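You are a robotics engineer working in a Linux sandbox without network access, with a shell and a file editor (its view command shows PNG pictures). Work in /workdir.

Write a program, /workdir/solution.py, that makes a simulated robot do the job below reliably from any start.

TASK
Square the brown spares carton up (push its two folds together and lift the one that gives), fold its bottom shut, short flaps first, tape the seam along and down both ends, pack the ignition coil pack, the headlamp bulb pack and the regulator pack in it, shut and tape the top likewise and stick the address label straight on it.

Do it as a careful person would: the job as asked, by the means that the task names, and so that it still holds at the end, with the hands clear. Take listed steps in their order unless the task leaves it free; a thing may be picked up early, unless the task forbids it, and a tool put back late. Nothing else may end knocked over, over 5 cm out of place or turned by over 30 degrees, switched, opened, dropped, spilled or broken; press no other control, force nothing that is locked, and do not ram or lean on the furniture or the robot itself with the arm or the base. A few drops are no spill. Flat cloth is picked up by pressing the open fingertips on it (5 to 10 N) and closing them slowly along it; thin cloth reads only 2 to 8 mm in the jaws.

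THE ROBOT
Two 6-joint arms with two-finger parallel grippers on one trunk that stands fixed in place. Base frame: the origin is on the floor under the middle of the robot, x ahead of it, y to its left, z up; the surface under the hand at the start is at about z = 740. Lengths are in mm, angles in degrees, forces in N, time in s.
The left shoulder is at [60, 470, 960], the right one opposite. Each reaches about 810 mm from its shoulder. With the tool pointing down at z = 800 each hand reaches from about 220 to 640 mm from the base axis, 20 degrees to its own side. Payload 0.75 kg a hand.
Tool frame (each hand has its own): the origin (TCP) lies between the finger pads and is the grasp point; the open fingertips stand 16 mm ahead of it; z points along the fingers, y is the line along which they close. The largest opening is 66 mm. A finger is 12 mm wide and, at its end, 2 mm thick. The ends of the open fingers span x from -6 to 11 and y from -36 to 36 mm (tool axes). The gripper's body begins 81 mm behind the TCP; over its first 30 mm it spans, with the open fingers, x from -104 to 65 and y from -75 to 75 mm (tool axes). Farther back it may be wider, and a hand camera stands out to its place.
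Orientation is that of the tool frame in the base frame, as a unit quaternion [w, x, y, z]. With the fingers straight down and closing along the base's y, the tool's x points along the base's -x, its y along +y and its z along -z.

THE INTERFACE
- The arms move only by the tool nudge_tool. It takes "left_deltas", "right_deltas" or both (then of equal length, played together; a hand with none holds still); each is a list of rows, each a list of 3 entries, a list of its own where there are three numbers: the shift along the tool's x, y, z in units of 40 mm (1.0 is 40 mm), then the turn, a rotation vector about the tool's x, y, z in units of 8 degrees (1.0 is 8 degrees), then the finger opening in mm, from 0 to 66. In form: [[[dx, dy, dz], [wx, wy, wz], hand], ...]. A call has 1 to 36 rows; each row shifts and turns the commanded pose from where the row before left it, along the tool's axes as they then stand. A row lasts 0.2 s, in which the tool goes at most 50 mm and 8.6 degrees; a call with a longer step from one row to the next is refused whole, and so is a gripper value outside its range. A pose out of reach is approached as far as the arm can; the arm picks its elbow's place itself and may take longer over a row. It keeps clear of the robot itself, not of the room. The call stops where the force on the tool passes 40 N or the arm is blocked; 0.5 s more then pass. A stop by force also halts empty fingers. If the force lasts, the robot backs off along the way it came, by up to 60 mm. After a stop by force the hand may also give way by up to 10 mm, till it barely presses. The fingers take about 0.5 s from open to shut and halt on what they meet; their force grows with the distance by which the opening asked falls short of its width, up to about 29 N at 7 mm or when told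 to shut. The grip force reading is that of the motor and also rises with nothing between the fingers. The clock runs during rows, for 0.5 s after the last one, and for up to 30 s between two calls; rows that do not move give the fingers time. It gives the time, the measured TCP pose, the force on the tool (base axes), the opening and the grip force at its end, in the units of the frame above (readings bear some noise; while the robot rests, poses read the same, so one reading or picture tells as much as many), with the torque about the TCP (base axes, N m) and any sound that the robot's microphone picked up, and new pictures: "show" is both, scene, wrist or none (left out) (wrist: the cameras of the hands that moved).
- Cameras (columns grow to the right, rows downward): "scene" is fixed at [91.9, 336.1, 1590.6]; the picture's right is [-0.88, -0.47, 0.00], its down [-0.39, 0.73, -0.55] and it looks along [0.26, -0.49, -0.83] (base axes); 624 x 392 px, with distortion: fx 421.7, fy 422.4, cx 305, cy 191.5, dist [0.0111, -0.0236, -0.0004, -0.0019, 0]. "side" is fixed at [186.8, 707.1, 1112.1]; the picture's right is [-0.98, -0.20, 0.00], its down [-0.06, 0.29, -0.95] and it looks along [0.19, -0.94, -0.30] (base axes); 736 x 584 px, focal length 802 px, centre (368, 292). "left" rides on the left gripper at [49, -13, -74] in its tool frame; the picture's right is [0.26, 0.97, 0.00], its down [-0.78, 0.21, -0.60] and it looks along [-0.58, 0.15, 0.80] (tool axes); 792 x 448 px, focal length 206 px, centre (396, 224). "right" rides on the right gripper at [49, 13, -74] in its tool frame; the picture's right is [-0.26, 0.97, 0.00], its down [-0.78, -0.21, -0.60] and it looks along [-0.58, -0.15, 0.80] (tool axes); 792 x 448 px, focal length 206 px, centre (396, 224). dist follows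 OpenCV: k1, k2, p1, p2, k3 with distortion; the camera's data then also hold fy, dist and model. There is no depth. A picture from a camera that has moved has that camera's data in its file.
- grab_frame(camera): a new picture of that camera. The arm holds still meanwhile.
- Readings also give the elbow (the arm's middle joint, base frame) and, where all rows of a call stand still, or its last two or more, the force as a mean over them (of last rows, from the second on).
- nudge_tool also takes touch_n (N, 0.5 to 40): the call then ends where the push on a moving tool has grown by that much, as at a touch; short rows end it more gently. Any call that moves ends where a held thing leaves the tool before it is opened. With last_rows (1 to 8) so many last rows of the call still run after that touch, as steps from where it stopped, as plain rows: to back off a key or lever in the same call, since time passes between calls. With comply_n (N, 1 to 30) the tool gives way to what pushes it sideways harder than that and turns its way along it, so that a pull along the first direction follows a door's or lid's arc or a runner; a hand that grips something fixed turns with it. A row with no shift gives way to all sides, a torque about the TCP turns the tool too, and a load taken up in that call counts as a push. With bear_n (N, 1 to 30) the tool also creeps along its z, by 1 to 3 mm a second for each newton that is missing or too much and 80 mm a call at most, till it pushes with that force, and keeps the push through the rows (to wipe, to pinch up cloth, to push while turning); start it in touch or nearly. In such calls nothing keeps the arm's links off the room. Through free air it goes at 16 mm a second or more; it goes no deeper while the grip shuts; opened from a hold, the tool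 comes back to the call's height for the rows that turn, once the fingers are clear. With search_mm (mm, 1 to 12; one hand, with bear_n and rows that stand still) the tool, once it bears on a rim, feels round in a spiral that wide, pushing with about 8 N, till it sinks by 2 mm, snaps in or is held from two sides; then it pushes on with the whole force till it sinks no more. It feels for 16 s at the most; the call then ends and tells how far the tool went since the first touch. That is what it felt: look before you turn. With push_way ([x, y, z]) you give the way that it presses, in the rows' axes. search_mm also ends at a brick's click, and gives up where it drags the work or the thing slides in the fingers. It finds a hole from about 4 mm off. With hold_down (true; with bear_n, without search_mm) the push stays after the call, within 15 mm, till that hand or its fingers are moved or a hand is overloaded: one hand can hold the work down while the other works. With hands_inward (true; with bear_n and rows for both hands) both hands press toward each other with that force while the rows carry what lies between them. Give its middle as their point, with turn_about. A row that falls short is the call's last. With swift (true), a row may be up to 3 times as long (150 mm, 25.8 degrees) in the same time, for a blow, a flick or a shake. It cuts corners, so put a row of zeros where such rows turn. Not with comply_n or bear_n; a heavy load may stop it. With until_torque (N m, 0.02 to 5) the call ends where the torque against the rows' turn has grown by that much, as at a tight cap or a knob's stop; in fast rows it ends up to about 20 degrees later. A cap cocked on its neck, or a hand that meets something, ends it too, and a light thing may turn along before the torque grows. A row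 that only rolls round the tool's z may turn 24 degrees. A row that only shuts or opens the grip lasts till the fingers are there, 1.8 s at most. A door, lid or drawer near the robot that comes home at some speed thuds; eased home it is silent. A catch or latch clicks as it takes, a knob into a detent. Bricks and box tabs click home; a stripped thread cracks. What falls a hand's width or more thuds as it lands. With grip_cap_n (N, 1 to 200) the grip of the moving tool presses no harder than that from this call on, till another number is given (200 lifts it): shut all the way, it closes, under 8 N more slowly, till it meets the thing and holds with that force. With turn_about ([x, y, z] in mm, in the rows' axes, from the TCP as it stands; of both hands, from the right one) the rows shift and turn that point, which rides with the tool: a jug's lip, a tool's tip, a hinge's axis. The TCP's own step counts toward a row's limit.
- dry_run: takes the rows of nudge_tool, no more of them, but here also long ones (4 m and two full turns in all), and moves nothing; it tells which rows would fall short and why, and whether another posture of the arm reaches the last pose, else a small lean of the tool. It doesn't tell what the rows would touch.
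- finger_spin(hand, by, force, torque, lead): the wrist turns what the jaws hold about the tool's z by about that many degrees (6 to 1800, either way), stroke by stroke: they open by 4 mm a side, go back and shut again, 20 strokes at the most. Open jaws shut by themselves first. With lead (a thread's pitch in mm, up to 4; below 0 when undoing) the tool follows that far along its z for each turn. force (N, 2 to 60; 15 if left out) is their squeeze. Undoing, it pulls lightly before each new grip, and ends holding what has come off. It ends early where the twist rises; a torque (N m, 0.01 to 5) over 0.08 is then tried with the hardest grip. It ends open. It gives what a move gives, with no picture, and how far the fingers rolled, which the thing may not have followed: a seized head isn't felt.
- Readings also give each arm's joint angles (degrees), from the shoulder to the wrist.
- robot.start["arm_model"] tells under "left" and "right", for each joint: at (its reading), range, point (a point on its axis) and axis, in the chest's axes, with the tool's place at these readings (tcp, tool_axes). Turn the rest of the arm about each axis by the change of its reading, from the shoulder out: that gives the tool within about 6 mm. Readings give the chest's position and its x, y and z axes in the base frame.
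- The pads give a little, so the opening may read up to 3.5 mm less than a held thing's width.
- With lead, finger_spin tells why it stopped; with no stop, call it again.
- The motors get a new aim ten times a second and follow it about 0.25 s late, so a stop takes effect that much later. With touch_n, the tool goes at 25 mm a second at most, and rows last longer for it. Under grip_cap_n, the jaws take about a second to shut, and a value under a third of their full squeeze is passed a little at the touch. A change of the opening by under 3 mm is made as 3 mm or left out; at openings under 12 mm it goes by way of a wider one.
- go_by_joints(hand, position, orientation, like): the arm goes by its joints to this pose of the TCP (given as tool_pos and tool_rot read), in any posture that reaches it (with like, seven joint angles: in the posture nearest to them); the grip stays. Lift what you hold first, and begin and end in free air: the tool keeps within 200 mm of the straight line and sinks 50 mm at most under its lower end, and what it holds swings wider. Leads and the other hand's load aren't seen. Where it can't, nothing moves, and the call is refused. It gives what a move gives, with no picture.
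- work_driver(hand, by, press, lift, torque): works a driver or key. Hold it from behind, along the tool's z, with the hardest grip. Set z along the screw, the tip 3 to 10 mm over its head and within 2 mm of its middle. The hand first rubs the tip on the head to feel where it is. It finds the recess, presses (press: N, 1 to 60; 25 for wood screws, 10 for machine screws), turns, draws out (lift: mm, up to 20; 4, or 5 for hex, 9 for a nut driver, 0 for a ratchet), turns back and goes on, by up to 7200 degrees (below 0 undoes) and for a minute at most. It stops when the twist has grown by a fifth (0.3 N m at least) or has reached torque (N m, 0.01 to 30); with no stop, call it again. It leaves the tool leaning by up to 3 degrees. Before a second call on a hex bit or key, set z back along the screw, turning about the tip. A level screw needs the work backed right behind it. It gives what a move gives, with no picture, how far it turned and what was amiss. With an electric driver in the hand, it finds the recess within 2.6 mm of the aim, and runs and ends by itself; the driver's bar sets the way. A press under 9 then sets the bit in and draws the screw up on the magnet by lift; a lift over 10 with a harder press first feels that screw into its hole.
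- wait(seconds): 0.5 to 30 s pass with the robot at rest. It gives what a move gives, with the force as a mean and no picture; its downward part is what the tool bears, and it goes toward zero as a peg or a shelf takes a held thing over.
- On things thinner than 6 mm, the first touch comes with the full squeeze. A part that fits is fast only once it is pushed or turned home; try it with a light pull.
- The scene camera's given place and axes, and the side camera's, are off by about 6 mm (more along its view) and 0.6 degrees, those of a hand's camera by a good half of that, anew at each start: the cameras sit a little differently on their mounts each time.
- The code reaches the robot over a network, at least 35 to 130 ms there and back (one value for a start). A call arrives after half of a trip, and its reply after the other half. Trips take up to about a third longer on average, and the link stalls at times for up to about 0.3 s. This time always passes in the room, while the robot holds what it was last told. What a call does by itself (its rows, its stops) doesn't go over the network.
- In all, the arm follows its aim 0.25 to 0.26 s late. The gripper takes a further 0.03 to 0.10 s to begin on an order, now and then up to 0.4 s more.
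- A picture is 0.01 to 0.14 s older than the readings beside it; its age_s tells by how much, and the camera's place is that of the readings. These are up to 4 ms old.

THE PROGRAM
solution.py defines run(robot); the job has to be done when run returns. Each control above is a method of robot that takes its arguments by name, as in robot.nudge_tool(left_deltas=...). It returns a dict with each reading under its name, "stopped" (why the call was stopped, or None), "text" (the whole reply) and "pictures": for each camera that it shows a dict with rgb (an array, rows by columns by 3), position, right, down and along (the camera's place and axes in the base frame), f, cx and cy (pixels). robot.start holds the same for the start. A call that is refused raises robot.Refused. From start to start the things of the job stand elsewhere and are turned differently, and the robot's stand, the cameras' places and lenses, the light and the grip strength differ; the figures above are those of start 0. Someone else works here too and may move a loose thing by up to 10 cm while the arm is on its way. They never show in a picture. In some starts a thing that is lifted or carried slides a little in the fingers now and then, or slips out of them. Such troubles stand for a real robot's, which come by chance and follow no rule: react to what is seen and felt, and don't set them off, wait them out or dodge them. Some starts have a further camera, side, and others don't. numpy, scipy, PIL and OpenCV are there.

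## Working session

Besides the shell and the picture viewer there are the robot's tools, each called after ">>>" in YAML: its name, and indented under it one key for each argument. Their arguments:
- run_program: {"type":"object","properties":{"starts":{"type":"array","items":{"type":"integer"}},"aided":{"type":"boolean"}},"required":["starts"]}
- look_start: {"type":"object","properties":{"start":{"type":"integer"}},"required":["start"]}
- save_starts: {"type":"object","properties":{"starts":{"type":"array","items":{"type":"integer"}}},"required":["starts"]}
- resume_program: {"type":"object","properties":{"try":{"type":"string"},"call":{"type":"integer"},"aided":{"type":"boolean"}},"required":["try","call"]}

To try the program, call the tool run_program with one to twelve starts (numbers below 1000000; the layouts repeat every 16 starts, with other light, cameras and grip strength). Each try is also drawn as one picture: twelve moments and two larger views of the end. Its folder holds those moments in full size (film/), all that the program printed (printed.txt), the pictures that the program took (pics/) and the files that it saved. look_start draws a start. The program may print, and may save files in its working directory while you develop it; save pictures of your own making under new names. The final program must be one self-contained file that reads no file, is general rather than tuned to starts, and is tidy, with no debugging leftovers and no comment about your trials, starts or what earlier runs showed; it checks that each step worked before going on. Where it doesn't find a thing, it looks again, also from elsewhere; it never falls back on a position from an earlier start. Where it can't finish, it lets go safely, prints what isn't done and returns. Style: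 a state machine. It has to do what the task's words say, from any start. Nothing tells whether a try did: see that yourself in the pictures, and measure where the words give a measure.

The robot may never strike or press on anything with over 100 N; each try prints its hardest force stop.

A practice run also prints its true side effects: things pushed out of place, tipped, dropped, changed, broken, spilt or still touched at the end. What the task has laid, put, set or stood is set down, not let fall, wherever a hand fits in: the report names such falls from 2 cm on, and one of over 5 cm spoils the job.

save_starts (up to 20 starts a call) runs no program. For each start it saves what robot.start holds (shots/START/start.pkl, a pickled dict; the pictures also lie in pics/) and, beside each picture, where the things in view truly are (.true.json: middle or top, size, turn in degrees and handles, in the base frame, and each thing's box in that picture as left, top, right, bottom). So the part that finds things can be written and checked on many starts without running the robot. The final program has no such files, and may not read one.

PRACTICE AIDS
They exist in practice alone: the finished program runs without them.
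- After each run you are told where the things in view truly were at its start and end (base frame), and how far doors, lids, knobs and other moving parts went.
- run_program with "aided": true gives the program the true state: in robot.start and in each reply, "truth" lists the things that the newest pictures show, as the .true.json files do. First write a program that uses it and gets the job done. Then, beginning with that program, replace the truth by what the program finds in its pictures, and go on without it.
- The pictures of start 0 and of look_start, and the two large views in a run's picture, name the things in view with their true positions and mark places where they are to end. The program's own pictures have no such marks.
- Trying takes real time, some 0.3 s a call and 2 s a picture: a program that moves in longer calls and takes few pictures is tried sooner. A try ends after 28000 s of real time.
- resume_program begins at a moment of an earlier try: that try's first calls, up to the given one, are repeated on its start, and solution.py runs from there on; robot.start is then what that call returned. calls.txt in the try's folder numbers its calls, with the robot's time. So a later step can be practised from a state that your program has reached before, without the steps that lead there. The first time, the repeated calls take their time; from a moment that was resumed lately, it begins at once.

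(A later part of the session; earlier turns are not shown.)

```bash
cd /workdir && cat src/arms.py
```

```text
class Trouble(Exception):
    """A step did not go as planned."""
class Dropped(Trouble):
    """A held thing left the fingers."""
STIFF=V(105,265,220,45,45,12)
PLAY=V(.33,.55,.5,.3,.2,.35); SAG=V(0,.15,.15,0,0,0)
BODY=[(x,y,z) for y in range(-75,76,25) for x,z in((-19,-81),(19,-81),(-30,-108),(30,-108))]+[(x,y,z) for y in(-24,0,24) for x,z in(
      (56,-68),(63,-80),(-104,-105),(-85,-98),(-66,-108),(-106,-128),(34,-160),(-34,-160),(35,-230),(-35,-230))]
FINGER=np.array([(2+side*wide,thick,z) for side in(-1,0,1) for wide,thick,z in((8,2,16),(14,12,-5),(21,21,-25),(27,25,-40),(26,25,-53),(25,25,-67))])
def hull(p,R,gap=66):
    """Points on the outside of a hand."""
    finger=FINGER+Y*gap/2; return p+np.vstack([BODY,finger,finger*[1,-1,1]])@R.T
def clearance(shape,poses):
    """Least distance between the hand, at any of the waypoints, and the shape."""
    return shape.distance(np.vstack([hull(*w[:3]) for w in poses]))
def lowest(p,R): return hull(p,R)[:,2].min()
def tilted(d,tilt,roll=180):
    """Tool axes that point down, tilted toward d; at roll 180 the camera is underneath."""
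    t=np.radians(tilt); return frame(unit(d)*np.sin(t)-Z*np.cos(t),unit(d)*np.cos(t)+Z*np.sin(t))@rz(np.radians(roll))
def tip(p,R): return p-R[:,2]*16,R
def blend(A,B,k): return A@rv(logR(A.T@B)*k)
def slack(hand,poses,flip=False):
    """Least room to a joint limit along a list of poses, in degrees; below zero if out of reach."""
    q=ik(hand,*poses[0][:2],flip); least=margin(q)
    for w in poses[1:]:
        if q is None: break
        n=ikn(hand,*w[:2],q); least=min(least,margin(n) if n is None or np.abs(n-q).max()<70 else -50); q=n
    return least
def spare_reach(hand,p,R): return L1+L2-norm(p-R[:,2]*L3-shoulder(hand))
class Arms:
    """Moves both arms along waypoints (place, axes, opening, push), making up for joint zeros, friction and softness."""
    def __init__(s,robot,rig):
        s.robot,s.rig,s.now=robot,rig,robot.start
        s.gap={h:66 for h in SIDE}; s.load={h:(0,O) for h in SIDE}; s.below={h:O[None] for h in SIDE}; s.cmd,s.goal,s.way,s.push,s.trust={},{},{},{},{}
        s.reset()
    def reset(s):
        for h in SIDE: s.cmd[h],s.goal[h],s.way[h],s.push[h],s.trust[h]=s.reading(h),s.pose(h),np.zeros(6),np.zeros(6),1.
    def reading(s,h): return V(*s.now[h+'_tool_pos']),q2R(s.now[h+'_tool_rot'])
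    def raw(s,h):
        q=np.delete(s.now[h+'_joint angles'],2); n=ikn(h,*s.reading(h),q); return q if n is None else n
    def joints(s,h): return s.raw(h)+s.rig.zeros(h)[:6]
    def pose(s,h): return fk(h,s.joints(h))
    def error(s,h): return s.pose(h)[0]-s.goal[h][0]
    def opening(s,h): return s.now[h+'_finger_gap']
    def carry(s,h,weight=0,outline=O[None]):
        """Note what the hand holds: its weight and points on its outside, in the tool frame."""
        s.load[h]=weight,outline.mean(0); s.below[h]=outline
    def bend(s,h,q,push):
        weight,at=s.load[h]; total=push+np.r_[Z*weight,np.cross(fk(h,q)[1]@at/1000,Z*weight)]
        return np.degrees(jac(h,q).T@total/STIFF) if total.any() else 0
    def felt(s,h):
        """The force that the hand exerts, from how far its joints trail their command."""
        q=s.raw(h); aim=ikn(h,*s.cmd[h],q)
        if aim is None: return O
        return np.linalg.lstsq(jac(h,q)[:3].T/STIFF[:,None],np.radians(aim+SAG-PLAY*s.way[h]-q-s.bend(h,q,np.zeros(6))),rcond=None)[0]
    def commands(s,h,path):
        q=s.joints(h); way=s.way[h]; out=[]
        for w in path:
            n=ikn(h,w[0],w[1],q)
            if margin(n)<0: raise Trouble(f'the {h} hand cannot reach {np.round(w[0])}')
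            way=np.clip(way+(n-q)/.15,-1,1); q=n; push=np.r_[w[3],O][:6] if len(w)>3 else s.push[h]
            out.append(fk(h,q-s.rig.zeros(h)[:6]+PLAY*way-SAG+s.bend(h,q,push))+(w[2] if len(w)>2 else None,way,push))
        return out
    def send(s,**rows):
        s.now=s.robot.nudge_tool(**rows); why=s.now['stopped']
        if why:
            if 'left the tool' in why:
                for h in SIDE:
                    if h+'_deltas' in rows: s.cmd[h],s.goal[h],s.way[h],s.push[h]=s.reading(h),s.pose(h),np.zeros(6),np.zeros(6)
                raise Dropped(why)
            s.reset(); raise Trouble(why)
    def play(s,paths,free=SIDE):
        """Run dense paths together; hands named in free touch nothing, so what error they end with is corrected."""
        n=max(map(len,paths.values())); paths={h:v+[v[-1]]*(n-len(v)) for h,v in paths.items()}
        aims={h:s.commands(h,v) for h,v in paths.items()}
        for i in range(0,n,36):
            rows={}
            for h,v in aims.items():
                p,R=s.cmd[h]; rows[h+'_deltas']=[]
                for w in v[i:i+36]:
                    if w[2] is not None: s.gap[h]=w[2]
                    d=capped(R.T@(w[0]-p),49); r=capped(logR(R.T@w[1]),8.5)
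                    rows[h+'_deltas'].append([(d/40).tolist(),(r/8).tolist(),float(s.gap[h])]); p,R=p+R@d,R@rv(r)
                s.cmd[h],s.way[h],s.push[h],s.goal[h]=(p,R),w[3],w[4],paths[h][min(i+35,n-1)][:2]
            s.send(**rows)
        for h in paths:
            if h in free:
                p,R=s.pose(h); g=s.trust[h]; s.trust[h]=max(.35,g*.6)
                s.cmd[h]=(s.cmd[h][0]+g*capped(p-s.goal[h][0],12),rv(g*capped(logR(R@s.goal[h][1].T),3))@s.cmd[h][1])
    def line(s,h,points,step=30,turn=6,start=None):
        """Dense straight path through waypoints; an entry left out or None stays as it is."""
        p0,R0=start or s.goal[h]; f0=s.push[h]; out=[]
        for w in points:
            p1,R1,gap,f1=(tuple(w)+(None,)*3)[:4]
            p1=p0 if p1 is None else p1; R1=R0 if R1 is None else R1; f1=f0 if f1 is None else np.r_[f1,np.zeros(6-len(f1))]
            r=logR(R0.T@R1); n=max(1,int(np.ceil(max(norm(p1-p0)/step,norm(r)/turn,norm(f1-f0)/1.5))))
            out+=[(p0+(p1-p0)*i/n,R0@rv(r*i/n),gap,f0+(f1-f0)*i/n) for i in range(1,n+1)]; p0,R0,f0=p1,R1,f1
        return out
    def arc(s,h,p,R,flip=False,start=None):
        """Path on which every joint turns evenly."""
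        q0=ikn(h,*(start or s.goal[h]),s.joints(h)); q1=ik(h,p,R,flip)
        if q0 is None or margin(q1)<0: raise Trouble(f'the {h} hand cannot reach {np.round(p)}')
        n=max(2,int(np.abs(q1-q0).max()/10))
        while True:
            w=[fk(h,q0+(q1-q0)*i/n) for i in range(n+1)]
            if all(norm(a[0]-b[0])<38 and norm(logR(a[1].T@b[1]))<7 for a,b in zip(w,w[1:])): return w[1:]
            n+=1+n//8
    def over(s,h,p,R,floor,gap=None,flip=False):
        """Path to a pose that keeps the whole hand above the height floor on the way."""
        def up(p,R):
            rise=floor-min(lowest(p,R),(p+s.below[h]@R.T)[:,2].min()); p=p+Z*max(0,rise)
            return p+unit((shoulder(h)+R[:,2]*L3-p)*[1,1,0])*max(0,8-spare_reach(h,p,R))*1.2*(rise>0),R
        first=up(*s.goal[h])
        return s.line(h,[first+(None,O)]+[up(*w)+(gap,) for w in s.arc(h,*up(p,R),flip,first)]+[(p,R,gap)],40,7.5)
    def path(s,h,points,step=30,turn=6,free=SIDE): s.play({h:s.line(h,points,step,turn)},free)
    def approach(s,h,points,step=15):
        """Stop at each waypoint of a straight way and correct the error, so as to arrive exactly."""
        for w in points: s.trust[h]=max(s.trust[h],.85); s.path(h,[w],step)
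    def both(s,left,right,step=30,turn=6,free=SIDE): s.play({'left':s.line('left',left,step,turn),'right':s.line('right',right,step,turn)},free)
    def shift(s,h,d,step=30,free=SIDE): s.path(h,[(s.goal[h][0]+d,)],step,free=free)
    def grip(s,h,gap,cap=None,rows=1):
        s.gap[h]=gap; s.send(**{h+'_deltas':[[[0,0,0],[0,0,0],float(gap)]]*rows},**({'grip_cap_n':cap} if cap else {}))
```

```bash
cd /workdir && cat src/head.py src/devlog.py src/kin.py src/j1.py src/j3.py src/j9.py src/dev.py exp/tr.py
```

```text
import numpy as np, cv2, copy, time, os, pickle
from scipy.spatial.transform import Rotation as Rot
from scipy.optimize import least_squares
np.set_printoptions(precision=1, suppress=True, linewidth=160)
X,Y,Z=np.eye(3); O=np.zeros(3)
def q2R(q): return Rot.from_quat([q[1],q[2],q[3],q[0]]).as_matrix()
def R2q(R):
    q=Rot.from_matrix(R).as_quat(); return [q[3],q[0],q[1],q[2]]
def unit(v): v=np.asarray(v,float); return v/np.linalg.norm(v)
def V(*a): return np.array(a,float)
norm=np.linalg.norm
def capped(v,most): return v*min(1,most/(norm(v)+1e-9))
def frame(z,x):
    z=unit(z); x=np.asarray(x,float); x=unit(x-z*(x@z)); return np.column_stack([x,np.cross(z,x),z])
def rv(v): return Rot.from_rotvec(np.radians(v)).as_matrix()
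def logR(R): return Rot.from_matrix(R).as_rotvec(degrees=True)
CAMP={'left':np.array([49,-13,-74.]),'right':np.array([49,13,-74.])}
CAMA={'left':np.array([[0.26,0.97,0],[-0.78,0.21,-0.6],[-0.58,0.15,0.8]]).T,'right':np.array([[-0.26,0.97,0],[-0.78,-0.21,-0.6],[-0.58,-0.15,0.8]]).T}
def look(h,campos,target,imgdown,up=25):
    z=unit(np.array(target,float)-campos); d=np.array(imgdown,float); d=unit(d-z*(d@z)); x=np.cross(d,z)
    a=np.radians(up); z2=z*np.cos(a)+d*np.sin(a); d2=np.cross(z2,x)
    U,_,W=np.linalg.svd(CAMA[h]); R=np.column_stack([x,d2,z2])@(U@W).T
    return np.array(campos,float)-R@CAMP[h],R
_LOG=open('log.txt','w') if os.path.basename(os.getcwd())!='workdir' else None
_print=print
def print(*a,**k): _print(*a,**k,file=_LOG,flush=True)
SIDE={'left':1,'right':-1}
def rx(a): c,s=np.cos(a),np.sin(a); return np.array([[1,0,0],[0,c,-s],[0,s,c]])
def ry(a): c,s=np.cos(a),np.sin(a); return np.array([[c,0,s],[0,1,0],[-s,0,c]])
def rz(a): c,s=np.cos(a),np.sin(a); return np.array([[c,-s,0],[s,c,0],[0,0,1]])
def heading(deg): return rz(np.radians(deg))@X
def shoulder(h): return V(60,470*SIDE[h],960)
L1,L2,L3,A0=305.94,300.0,199.8,np.arctan2(60,300)
LO=np.array([-175,-104,2,-175,-105,-175.]);HI=np.array([175,70,178,175,126,175.])
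def fk(h,q,full=False):
    s=-SIDE[h]; q=np.radians(q)
    S=np.array([60,470*SIDE[h],960.])
    R1=rz(s*q[0]); E=S+R1@ry(q[1]+A0)@[0,0,L1]
    R3=R1@ry(q[1]+q[2]); W=E+R3@[0,0,L2]
    R=R3@rz(s*q[3])@ry(q[4])@rz(s*q[5])
    p=W+R[:,2]*L3
    return (p,R,E,W) if full else (p,R)
def ik(h,p,R,flip=False):
    s=-SIDE[h]; S=np.array([60,470*SIDE[h],960.])
    W=np.asarray(p,float)-R[:,2]*L3-S
    az=np.arctan2(W[1],W[0]); r=np.hypot(W[0],W[1]); d=np.hypot(r,W[2])
    c=(d*d-L1*L1-L2*L2)/(2*L1*L2)
    if abs(c)>1: return None
    b=np.arccos(c); up=np.arctan2(r,W[2])-np.arctan2(L2*np.sin(b),L1+L2*c)
    q2=up-A0; q3=b+A0
    M=(rz(az)@ry(q2+q3)).T@R
    q5=np.arccos(np.clip(M[2,2],-1,1)); q4=np.arctan2(M[1,2],M[0,2]); q6=np.arctan2(M[2,1],-M[2,0])
    if flip: q5,q4,q6=-q5,q4-np.pi*np.sign(q4),q6-np.pi*np.sign(q6)
    return np.degrees([s*az,q2,q3,s*q4,q5,s*q6])
def margin(q): return -99 if q is None else float(min((q-LO).min(),(HI-q).min()))
def ikn(h,p,R,near):
    a,b=ik(h,p,R),ik(h,p,R,True)
    if a is None: return None
    return min((a,b),key=lambda q:np.abs(q-near).sum())
def jac(h,q):
    p,R=fk(h,q); cols=[]
    for d in np.eye(6)*.01:
        a,B=fk(h,q+d); cols.append(np.r_[(a-p)/1000/np.radians(.01),logR(B@R.T)/.01])
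    return np.array(cols).T

SURVEY={'left':((300,70,910,0,45,200),(430,140,920,-70,20,220),(390,0,920,-30,30,150),(440,20,910,-110,50,150),(380,260,980,-90,50,120)),
        'right':((310,-300,960,-20,35,150),(300,-310,950,50,50,210),(430,-480,910,100,30,210),(440,-440,930,110,0,130),(400,-520,940,80,50,110))}
PARKS=[V(a,-42,128,0,75,0) for a in(0,-35,35,-70,70)]+[V(a,10,90,0,5,0) for a in(-35,70)]
def hidden_share(hand,q,eye,points):
    """The share of the points that the arm hides from the eye."""
    p,R,elbow,wrist=fk(hand,q,True); k=np.linspace(0,1,7)[:,None]; rays=points-eye; rays/=norm(rays,axis=1)[:,None]
    balls=np.vstack([a+(b-a)*k for a,b in((shoulder(hand),elbow),(elbow,wrist),(wrist,p))])
    return (norm(np.cross(rays[:,None],balls-eye),axis=2)<np.r_[[45]*15,60,95,100,85,55,40]).any(1).mean()
def vantage(hand,target,far=270,tilt=40,swing=0):
    """A pose from which the hand's camera sees the target just ahead of the fingers."""
    R=tilted(rz(np.radians(swing))@((target-shoulder(hand))*[1,1,0]),tilt)
    for more in range(0,200,20):
        p=target-R@(CAMP[hand]+(far+more)*V(-.17,0,.98))
        if margin(ik(hand,p,R))>12: break
    return p,R
class Looking:
    """Finding things with the cameras."""
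    def view(s,name):
        pic=s.robot.grab_frame(camera=name)['pictures'][name]
        return s.rig.view(name,pic,None if name=='scene' else s.arms.raw(name))
    def park(s,floor):
        """Take both arms out of the scene camera's way."""
        eye=V(*s.robot.start['pictures']['scene']['position']) if s.eye is None else s.eye; s.eye=eye
        area=np.stack(np.meshgrid(np.arange(280,620,40.),np.arange(-620,320,40.),[760]),-1).reshape(-1,3)
        s.arms.play({h:s.arms.over(h,*fk(h,min(PARKS,key=lambda q:round(hidden_share(h,q,eye,area)*25))),floor,66) for h in SIDE})
    def locate(s,what,make,guesses,spread,cameras,target=None,floor=None,least=.4,wide=(110,7,36,6)):
        """Fit a model near one of the guesses; failing that search widely, then look again from elsewhere."""
        for swing in(None,0,25):
            if swing is not None:
                if target is None: break
                s.arms.play({h:s.arms.over(h,*vantage(h,target,swing=swing*SIDE[h]),floor) for h in SIDE if h in cameras})
            views=[s.view(c) for c in cameras]; best=lambda starts:max((fit(views,make,search(views,make,x,15,3,6,3),spread,(8,6,4,3)) for x in starts),key=lambda f:f[2])
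            found=best(guesses)
            if found[2]<least+.12:
                other=best([search(views,make,x,*wide) for x in guesses])
                if other[2]>found[2]+.05: found=other
            print('   found',s.robot.n,np.round(found[0],1).tolist(),np.round(found[1][:2],1),round(found[2],2))
            if found[2]>=least and found[1][:2].max()<3: return found[0]
        raise Trouble(f'the {what} is not to be seen')
    def survey(s):
        """Look over the table from several places; find the things and calibrate cameras and joints on them."""
        s.rig.fix=np.zeros(30); s.rig.levels={}; s.arms.reset(); s.park(900); scene=s.view('scene'); views=[scene]
        for poses in zip(*SURVEY.values()):
            s.arms.play({h:s.arms.over(h,V(*w[:3]),tilted(heading(w[3]),*w[4:]),860) for h,w in zip(SURVEY,poses)})
            views+=[s.view(h) for h in SIDE]
        s.rig.levels={c:np.median([v.levels for v in views if v.name==c],0) for c in('scene',*SIDE)}
        seen={n:spot(scene,n) for n in THINGS}; places={n:x for n,(x,share) in seen.items() if share>.45}
        if len(places)<3: raise Trouble('too few things are in sight')
        for _ in range(2):
            s.places,shares=s.rig.calibrate(views,places); places=dict(s.places)
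            if len(places)==len(THINGS): break
            for n in set(THINGS)-set(places):
                x,_,share=max((fit(views,THINGS[n],spot(v,n)[0],(8,8,6)) for v in views[::1+(n=='flat')]),key=lambda f:f[2]*(f[1][:2].max()<2))
                if share<.35: raise Trouble(f'the {n} is not to be seen')
                places[n]=x
        s.arms.reset(); packs=sum((THINGS[k](s.places[k]) for k in(YELLOW,GREEN)),THINGS[BLUE](s.places[BLUE]))
        x=search([scene],BOARD,V(*packs.C.mean(0)[:2],s.places[BLUE][2]),16,4,10,5); s.places['board']=fit([scene],lambda x:BOARD(x)+packs,x,(8,8,6))[0]
        if min(np.median([a for n,a in shares if n==c]) for c in('scene',*SIDE))<.35: raise Trouble('the pictures do not agree')
        return 'draw_near'

HEIGHT={'bottom':866.,'top':792.3}
def standing(end):
    """Maker of the carton with that end up: x, y, yaw, the walls' angle and the four upper flaps' angles."""
    return lambda x:carton(x[3],x[4:8],[0 if end=='bottom' else 90]*4).placed(V(x[0],x[1],HEIGHT[end]),rz(np.radians(x[2])))
def footprint(x): return upright(block((227,157,5),CARD),TABLE)(x).edges()
def flap_point(angle,radius,off):
    """Inward and upward from its crease: a point just outside a flap; and the way into its face."""
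    t=np.radians(angle); return radius*np.sin(t)-off*np.cos(t),radius*np.cos(t)+off*np.sin(t),V(np.cos(t),-np.sin(t))
class Rim:
    """The upper end of the standing carton; along runs to its far right end, across to its far left side."""
    def __init__(s,x,end):
        s.c=V(x[0],x[1],HEIGHT[end]+50.5); s.yaw=x[2]; s.along=heading(x[2]); s.across=np.cross(Z,s.along); s.askew=np.sign(90-x[3])*(end=='bottom')
    def at(s,along,across,up): return s.c+s.along*along+s.across*across+Z*up
    def on_short(s,hand,inward,up,way=(0,0)):
        """On a carton that is askew, one finger passes outside the sharp corner and keeps it from folding up."""
        d=s.along*SIDE[hand]; aside=-SIDE[hand]*s.askew*np.interp(inward,(-18,-5),(55,47))
        return tip(s.at(0,aside,up-3.5)+d*(inward-111.7),tilted(d,*((55,180) if hand=='left' else (30,0))))+(66,d*way[0]+Z*way[1])
    def fold_short(s,hand):
        points=[flap_point(a,50,5) for a in np.linspace(0,88,14)]
        return [s.on_short(hand,i,u,way*min(4,1+k*.3)) for k,(i,u,way) in enumerate(points)]
    def astride(s,end,up,gap=46,clear=1,push=0):
        """The right hand astride an end wall: its inner finger on the short flap, its outer one that far clear of the wall."""
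        return tip(s.at(end*(113.5+clear-gap/2),10,up-3.5),tilted(s.across,8))+(gap,-Z*push)
    def on_long(s,hand,inward,up,way=(0,0)):
        d=-s.across*SIDE[hand]; p=s.at(-50,0,up)+d*(inward-76.8)
        if hand=='right': return tip(p,tilted(d,28))+(66,d*way[0]+Z*way[1])
        R=tilted(heading(s.yaw-32),56); return tip(p-R[:,1]*33*np.sign(R[:,1]@d),R)+(66,d*way[0]+Z*way[1])
    def fold_long(s,hand,angle,push):
        inward,up,way=flap_point(angle,np.interp(angle,(0,45),(62,57)),5+angle/18); return s.on_long(hand,inward,up,way*push*min(1,.2+angle/15))
    def on_both(s,angle,push=0,up=0):
        """The left hand with one finger on each long flap, near their end."""
        inward,high,_=flap_point(angle,60,3.5); return tip(s.at(-80,0,high+up+4),tilted(s.along,45))+(min(66,2*(76.8-inward)),-Z*push)
    def beside_seam(s,up,push=0):
        """The left hand on the far flap, clear of the tape."""
        return tip(s.at(-45,52,up+11),tilted(heading(s.yaw-45),55))+(0,-Z*push)
class Folding:
    """Shutting the flaps of the end that is up."""
    def work_place(s):
        """Where both hands reach the carton all round, clear of the board."""
        x=WORK.copy(); board=BOARD(s.places['board'])
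        while x[1]>-250 and board.distance(footprint(x))<8: x[:2]-=(1.5,5)
        return x
    def place_box(s):
        """Slide and turn the tube, still pinched, to the place of work."""
        A=s.arms; x=s.places['box']; goal=np.r_[s.work_place(),x[3:]]; p,R=A.goal['right']; p=p+R[:,2]*16; c=V(x[0],x[1],p[2]); path=[]
        for k in np.linspace(0,1,14)[1:]:
            T=rz(np.radians(goal[2]-x[2])*k); path.append(tip(c+V(*(goal-x)[:2],0)*k+T@(p-c),T@R))
        A.path('right',path,free=()); A.grip('right',30,200); A.path('right',[(A.goal['right'][0]+Z*110,)],20)
        x[:3]=goal[:3]; return 'short_flaps' if s.end=='bottom' else 'pack'
    def find_box(s,flaps=1.,variants=({},)):
        """Look for the standing carton; each variant is a guess at some of its angles."""
        x=s.places['box']; top=HEIGHT[s.end]+50; guesses=[V(*[v.get(i,a) for i,a in enumerate(x)]) for v in variants]
        s.places['box']=x=s.locate('carton',standing(s.end),guesses,(8,8,5,4,*[flaps]*4),('scene',*SIDE),V(x[0],x[1],top),top+100); return Rim(x,s.end)
    def short_flaps(s):
        """Fold both short flaps at once, so that the two pushes cancel."""
        A=s.arms; rim=Rim(s.places['box'],s.end); old=rim.c
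        A.play({h:A.over(h,*rim.on_short(h,-50,115)[:2],rim.c[2]+92,66) for h in SIDE}); rim=s.find_box(3,[{3:a} for a in((74,82,90) if s.end=='bottom' else(90,))]); s.tell()
        if norm(rim.c-old)>25: return 'short_flaps'
        A.both(*[[rim.on_short(h,-36,50)] for h in SIDE]); A.both(*[[rim.on_short(h,-20,50)] for h in SIDE])
        A.both(*[[rim.on_short(h,-12,50)]+rim.fold_short(h)[:4] for h in SIDE],5,free=()); s.tell('s0',('scene','side'))
        A.both(*[rim.fold_short(h)[4:] for h in SIDE],free=()); s.tell('sh',('scene','side'))
        A.both(*[[rim.on_short(h,*flap_point(a,50,5)[:2]) for a in(70,45)]+[rim.on_short(h,-10,75),rim.on_short(h,-50,115)] for h in SIDE],15,free=())
        s.places['box'][6:]=48; return 'crease_short'
    def crease_short(s):
        """Pinch each short flap against its wall, so that it springs back only to level."""
        A=s.arms; h='right'; rim=s.find_box(6,[{3:82},{3:90}]); s.tell()
        A.play({'left':A.over('left',*vantage('left',rim.c,430),rim.c[2]+100)})
        for end in(1,-1):
            A.play({h:A.over(h,*rim.astride(end,90,46,9)[:2],rim.c[2]+85,46)}); A.path(h,[rim.astride(end,45,46,9)])
            A.path(h,[rim.astride(end,-6,46,9,3),rim.astride(end,-16,46,2,3),rim.astride(end,-34,46,1,3)],6,free=()); s.tell()
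            try: A.path(h,[rim.astride(end,-34,gap,1,1) for gap in range(41,10,-5)],free=())
            except Dropped: pass
            s.tell(); A.grip(h,0,20); s.tell(f'd{end}',('scene','side'))
            try: A.path(h,[rim.astride(end,-34,gap,1,1) for gap in range(16,47,5)],free=())
            except Dropped: pass
            s.tell()
            A.path(h,[rim.astride(end,-6,46,3),rim.astride(end,95,46,9)],12,free=()); s.tell()
        s.places['box'][6:]=86; return 'long_flaps'
    def long_flaps(s):
        """Fold both long flaps at once; they spring back to a tent."""
        A=s.arms; rim=Rim(s.places['box'],s.end)
        A.play({h:A.over(h,*rim.on_long(h,-35,115)[:2],rim.c[2]+92,66) for h in SIDE}); rim=s.find_box(4); s.tell()
        for up in(90,62): A.both(*[[rim.on_long(h,-25,up)] for h in SIDE])
        push={'left':7,'right':6}
        for angles in((0,6,12,18),(24,30),(36,42),(49,56,63),(70,77,84,92)):
            A.both(*[[rim.fold_long(h,a,push[h]) for a in angles] for h in SIDE],free=()); s.tell('lo',('scene','side'))
            for h in SIDE: push[h]=np.clip(push[h]+A.error(h)@rim.across*SIDE[h]/4,5,12)
        A.both(*[[rim.on_long(h,*flap_point(a,57,8)[:2]) for a in(70,45)]+[rim.on_long(h,5,80),rim.on_long(h,-35,115)] for h in SIDE],15,free=())
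        s.find_box(8,[{4:a,5:b} for a in(48,8) for b in(48,8)]); s.tell()
        if s.places['box'][4:6].min()<36: raise Trouble('a long flap is not folded')
        return 'take_gun'
WORK=V(378,-180,-45)

class Job(Looking,Erecting,Folding,Taping,Turning,Packing):
    def __init__(s,robot):
        s.robot=robot; s.rig=Rig(); s.arms=Arms(robot,s.rig); s.eye=None; s.places={}; s.unpacked=list(PACKS); s.end=None; s.state='survey'
    def step(s):
        s.state=getattr(s,s.state)()
    def work(s):
        while s.state: s.step()
def run(robot):
    Job(robot).work()

import glob,traceback
class Proxy:
    def __init__(s,r): s.r=r; s.start=s.last=r.start; s.n=s.nt=0; s.Refused=r.Refused; s.truth={}; s.pics=0; s.note(r.start)
    def note(s,r):
        for t in r.get('truth') or []: s.truth[t['name'].replace('brown spares ','')]=dict(t,n=s.n)
    def __getattr__(s,name):
        f=getattr(s.r,name)
        def call(**k):
            r=f(**k); s.n+=1; s.note(r)
            if 't' in r: s.last=r; s.nt=s.n
            if name=='grab_frame':
                c=k['camera']; pickle.dump(dict(r['pictures'][c],truth=r.get('truth'),q={h:JOB.arms.raw(h) for h in SIDE}),open(f'p{s.n}_{c}.pkl','wb'))
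            else:
                if r['stopped']: print('  STOP',s.n,r['stopped'][:150])
                for l in r['text'].split('\n'):
                    if 'heard' in l or 'out of reach' in l or 'fell short' in l or 'falls short' in l: print('   >>',s.n,l[:160])
            return r
        return call
def _key(r): return (r['t'],*r['left_tool_pos'],*r['right_tool_pos'])
def I(v): return ' '.join(str(int(round(x))) for x in v)
def _tell(s,name=None,cams=('scene',)):
    r=s.robot; n=r.n
    if not AIDED: return
    for c in cams:
        try: pic=r.grab_frame(camera=c)['pictures'][c]
        except Exception: continue
        if name: cv2.imwrite(name+{'scene':'c','side':'i','right':'r','left':'l'}[c]+'.png',pic['rgb'][:,:,::-1])
    T={k:t for k,t in r.truth.items() if t['n']>n}; A=s.arms
    try: c,B,th=truthbox(T); o=f"c {I(c)} l {np.degrees(np.arctan2(B[1,0],B[0,0])):.0f}/{np.degrees(np.arcsin(B[2,0])):.0f} hz {B[2,2]:.2f} th {th:.0f}"
    except Exception: o='-'
    fl=lambda e:'/'.join(str(round(T[k]['now'])) if (k:=f'carton {w} {e} flap') in T else '-' for w in('front','back','left','right'))
    if 'red tape gun' in T and A.load['right'][0]:
        g=T['red tape gun']; rim=Rim(s.places['box'],s.end); p,R=A.pose('right'); d=unit(V(*g['centre'])-g['handles'][0]); G0=R@gun_in_hand(getattr(s,'held',V(20,0,0,0,0,0)))[1]
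        G=Rot.align_vectors([d,G0[:,1]],[unit(V(93.4,17,0)),Y],weights=[100,1])[0].as_matrix(); ro=V(*g['centre'])+G@V(135,-52,0)-(c+Z*50.5 if o!='-' else rim.c)
        o+=f" ro {I((ro@rim.along,ro@rim.across,ro[2]))} gt {I(logR(G0.T@G))}"
    print('   T',name or '',o,'B',fl('bottom'),'T',fl('top'),'|',*[f"{h[0]} e {I(A.error(h))} f {I(A.felt(h))} g{A.opening(h):.0f}" for h in SIDE])
Job.tell=_tell
_cal=Rig.calibrate
def _calibrate(s,views,places):
    p,sh=_cal(s,views,places); print('   cal',' '.join(f'{n}:{I(x)}' for n,x in p.items()),'|',I([100*a for n,a in sh]),'| q',I(s.fix[6:12]),',',I(s.fix[18:24])); return p,sh
Rig.calibrate=_calibrate
def run(robot):
    global JOB,AIDED
    P=Proxy(robot); JOB=job=Job(P); states={}; AIDED='truth' in robot.start or any('truth' in x for x in [robot.start])
    if robot.start['t']>0:
        best=(9,None,None)
        for f in sorted(glob.glob('/workdir/runs/*/job.pkl'))[::-1]:
            try: d=pickle.load(open(f,'rb'))
            except Exception: continue
            for k in d:
                e=np.abs(np.array(k)-_key(robot.start)).max()
                if e<best[0]-1e-6: best=(e,f,d[k])
        j,a,r,P.n,P.truth,AIDED=pickle.loads(best[2]); job.__dict__.update(j); job.arms.__dict__.update(a); job.rig.__dict__.update(r); P.nt=P.n; print('resumed',best[:2])
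        job.arms.__dict__.setdefault('below',{h:O[None] for h in SIDE}); exec(PATCH,globals())
    step=Job.step; t0=time.time()
    def hooked(s):
        s.arms.now={a:b for a,b in s.arms.now.items() if a not in('pictures','truth')}
        strip=lambda o:{a:b for a,b in o.__dict__.items() if a not in('robot','arms','rig')}
        if P.last is not robot.start: states[_key(P.last)]=pickle.dumps((strip(s),strip(s.arms),strip(s.rig),P.nt,P.truth,AIDED)); pickle.dump(states,open('job.pkl','wb'))
        print(f"== {s.state} call {P.nt} t={P.last['t']:.0f} real={time.time()-t0:.0f}")
        if s.state in UNTIL and P.last is not robot.start: s.state=None; return
        step(s)
    Job.step=hooked
    try: job.work()
    except Exception: print(*[l[:150] for l in traceback.format_exc().split('\n') if l.strip() and not set(l)<=set(' ~^')][-6:],sep='\n'); job.tell('end',('scene','side'))
    print(f"== end call {P.n} t={P.last['t']:.0f} real={time.time()-t0:.0f}")
def parts(th):
    c,s=np.cos(th),np.sin(th); d=V(c,s,0); n=V(s,-c,0)
    W={'front':-75*d-1.75*Y,'back':75*d+1.75*Y,'left':-110*X-1.75*n,'right':110*X+1.75*n}; P={}
    for k,w in W.items():
        P['carton' if k=='front' else f'carton {k} wall']=w; h=50.5 if k in('front','back') else 47
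        P[f'carton {k} top flap']=w+Z*h; P[f'carton {k} bottom flap']=w-Z*h
    return P
def truthbox(T):
    """centre, axes (length: to right wall, width: to back wall, height: to top), wall angle"""
    th=[t['now'] if 'back' not in n else 180-t['now'] for n,t in T.items() if n.endswith('wall')]; th=np.radians(th[0] if th else 90)
    P=parts(th); a=[];b=[]
    for n,t in T.items():
        if n in P: a.append(P[n]); b.append(t['pivot'] if 'flap' in n else t['centre'])
    a=np.array(a);b=np.array(b,float); best=None
    for sg in (1,-1):
        aa=a*[1,1,sg]; R,e=Rot.align_vectors(b-b.mean(0),aa-aa.mean(0))[:2]
        if best is None or e<best[0]-1e-6: best=(e,R.as_matrix()*[1,1,sg],b.mean(0)-R.apply(aa.mean(0)))
    return best[2],best[1],np.degrees(th)
def box(A,name=None,quiet=False):
    T={}
    for cam in ('side','scene'): A.pic(cam,name and name+cam[1]); T.update(A.truth)
    A.truth=T; c,R,th=truthbox(T)
    if not quiet: print('BOX',name,c,'l',np.round(R[:,0],2).tolist(),'h',np.round(R[:,2],2).tolist(),'th',round(th,1)); A.tell('flap')
    return c,R,th
```

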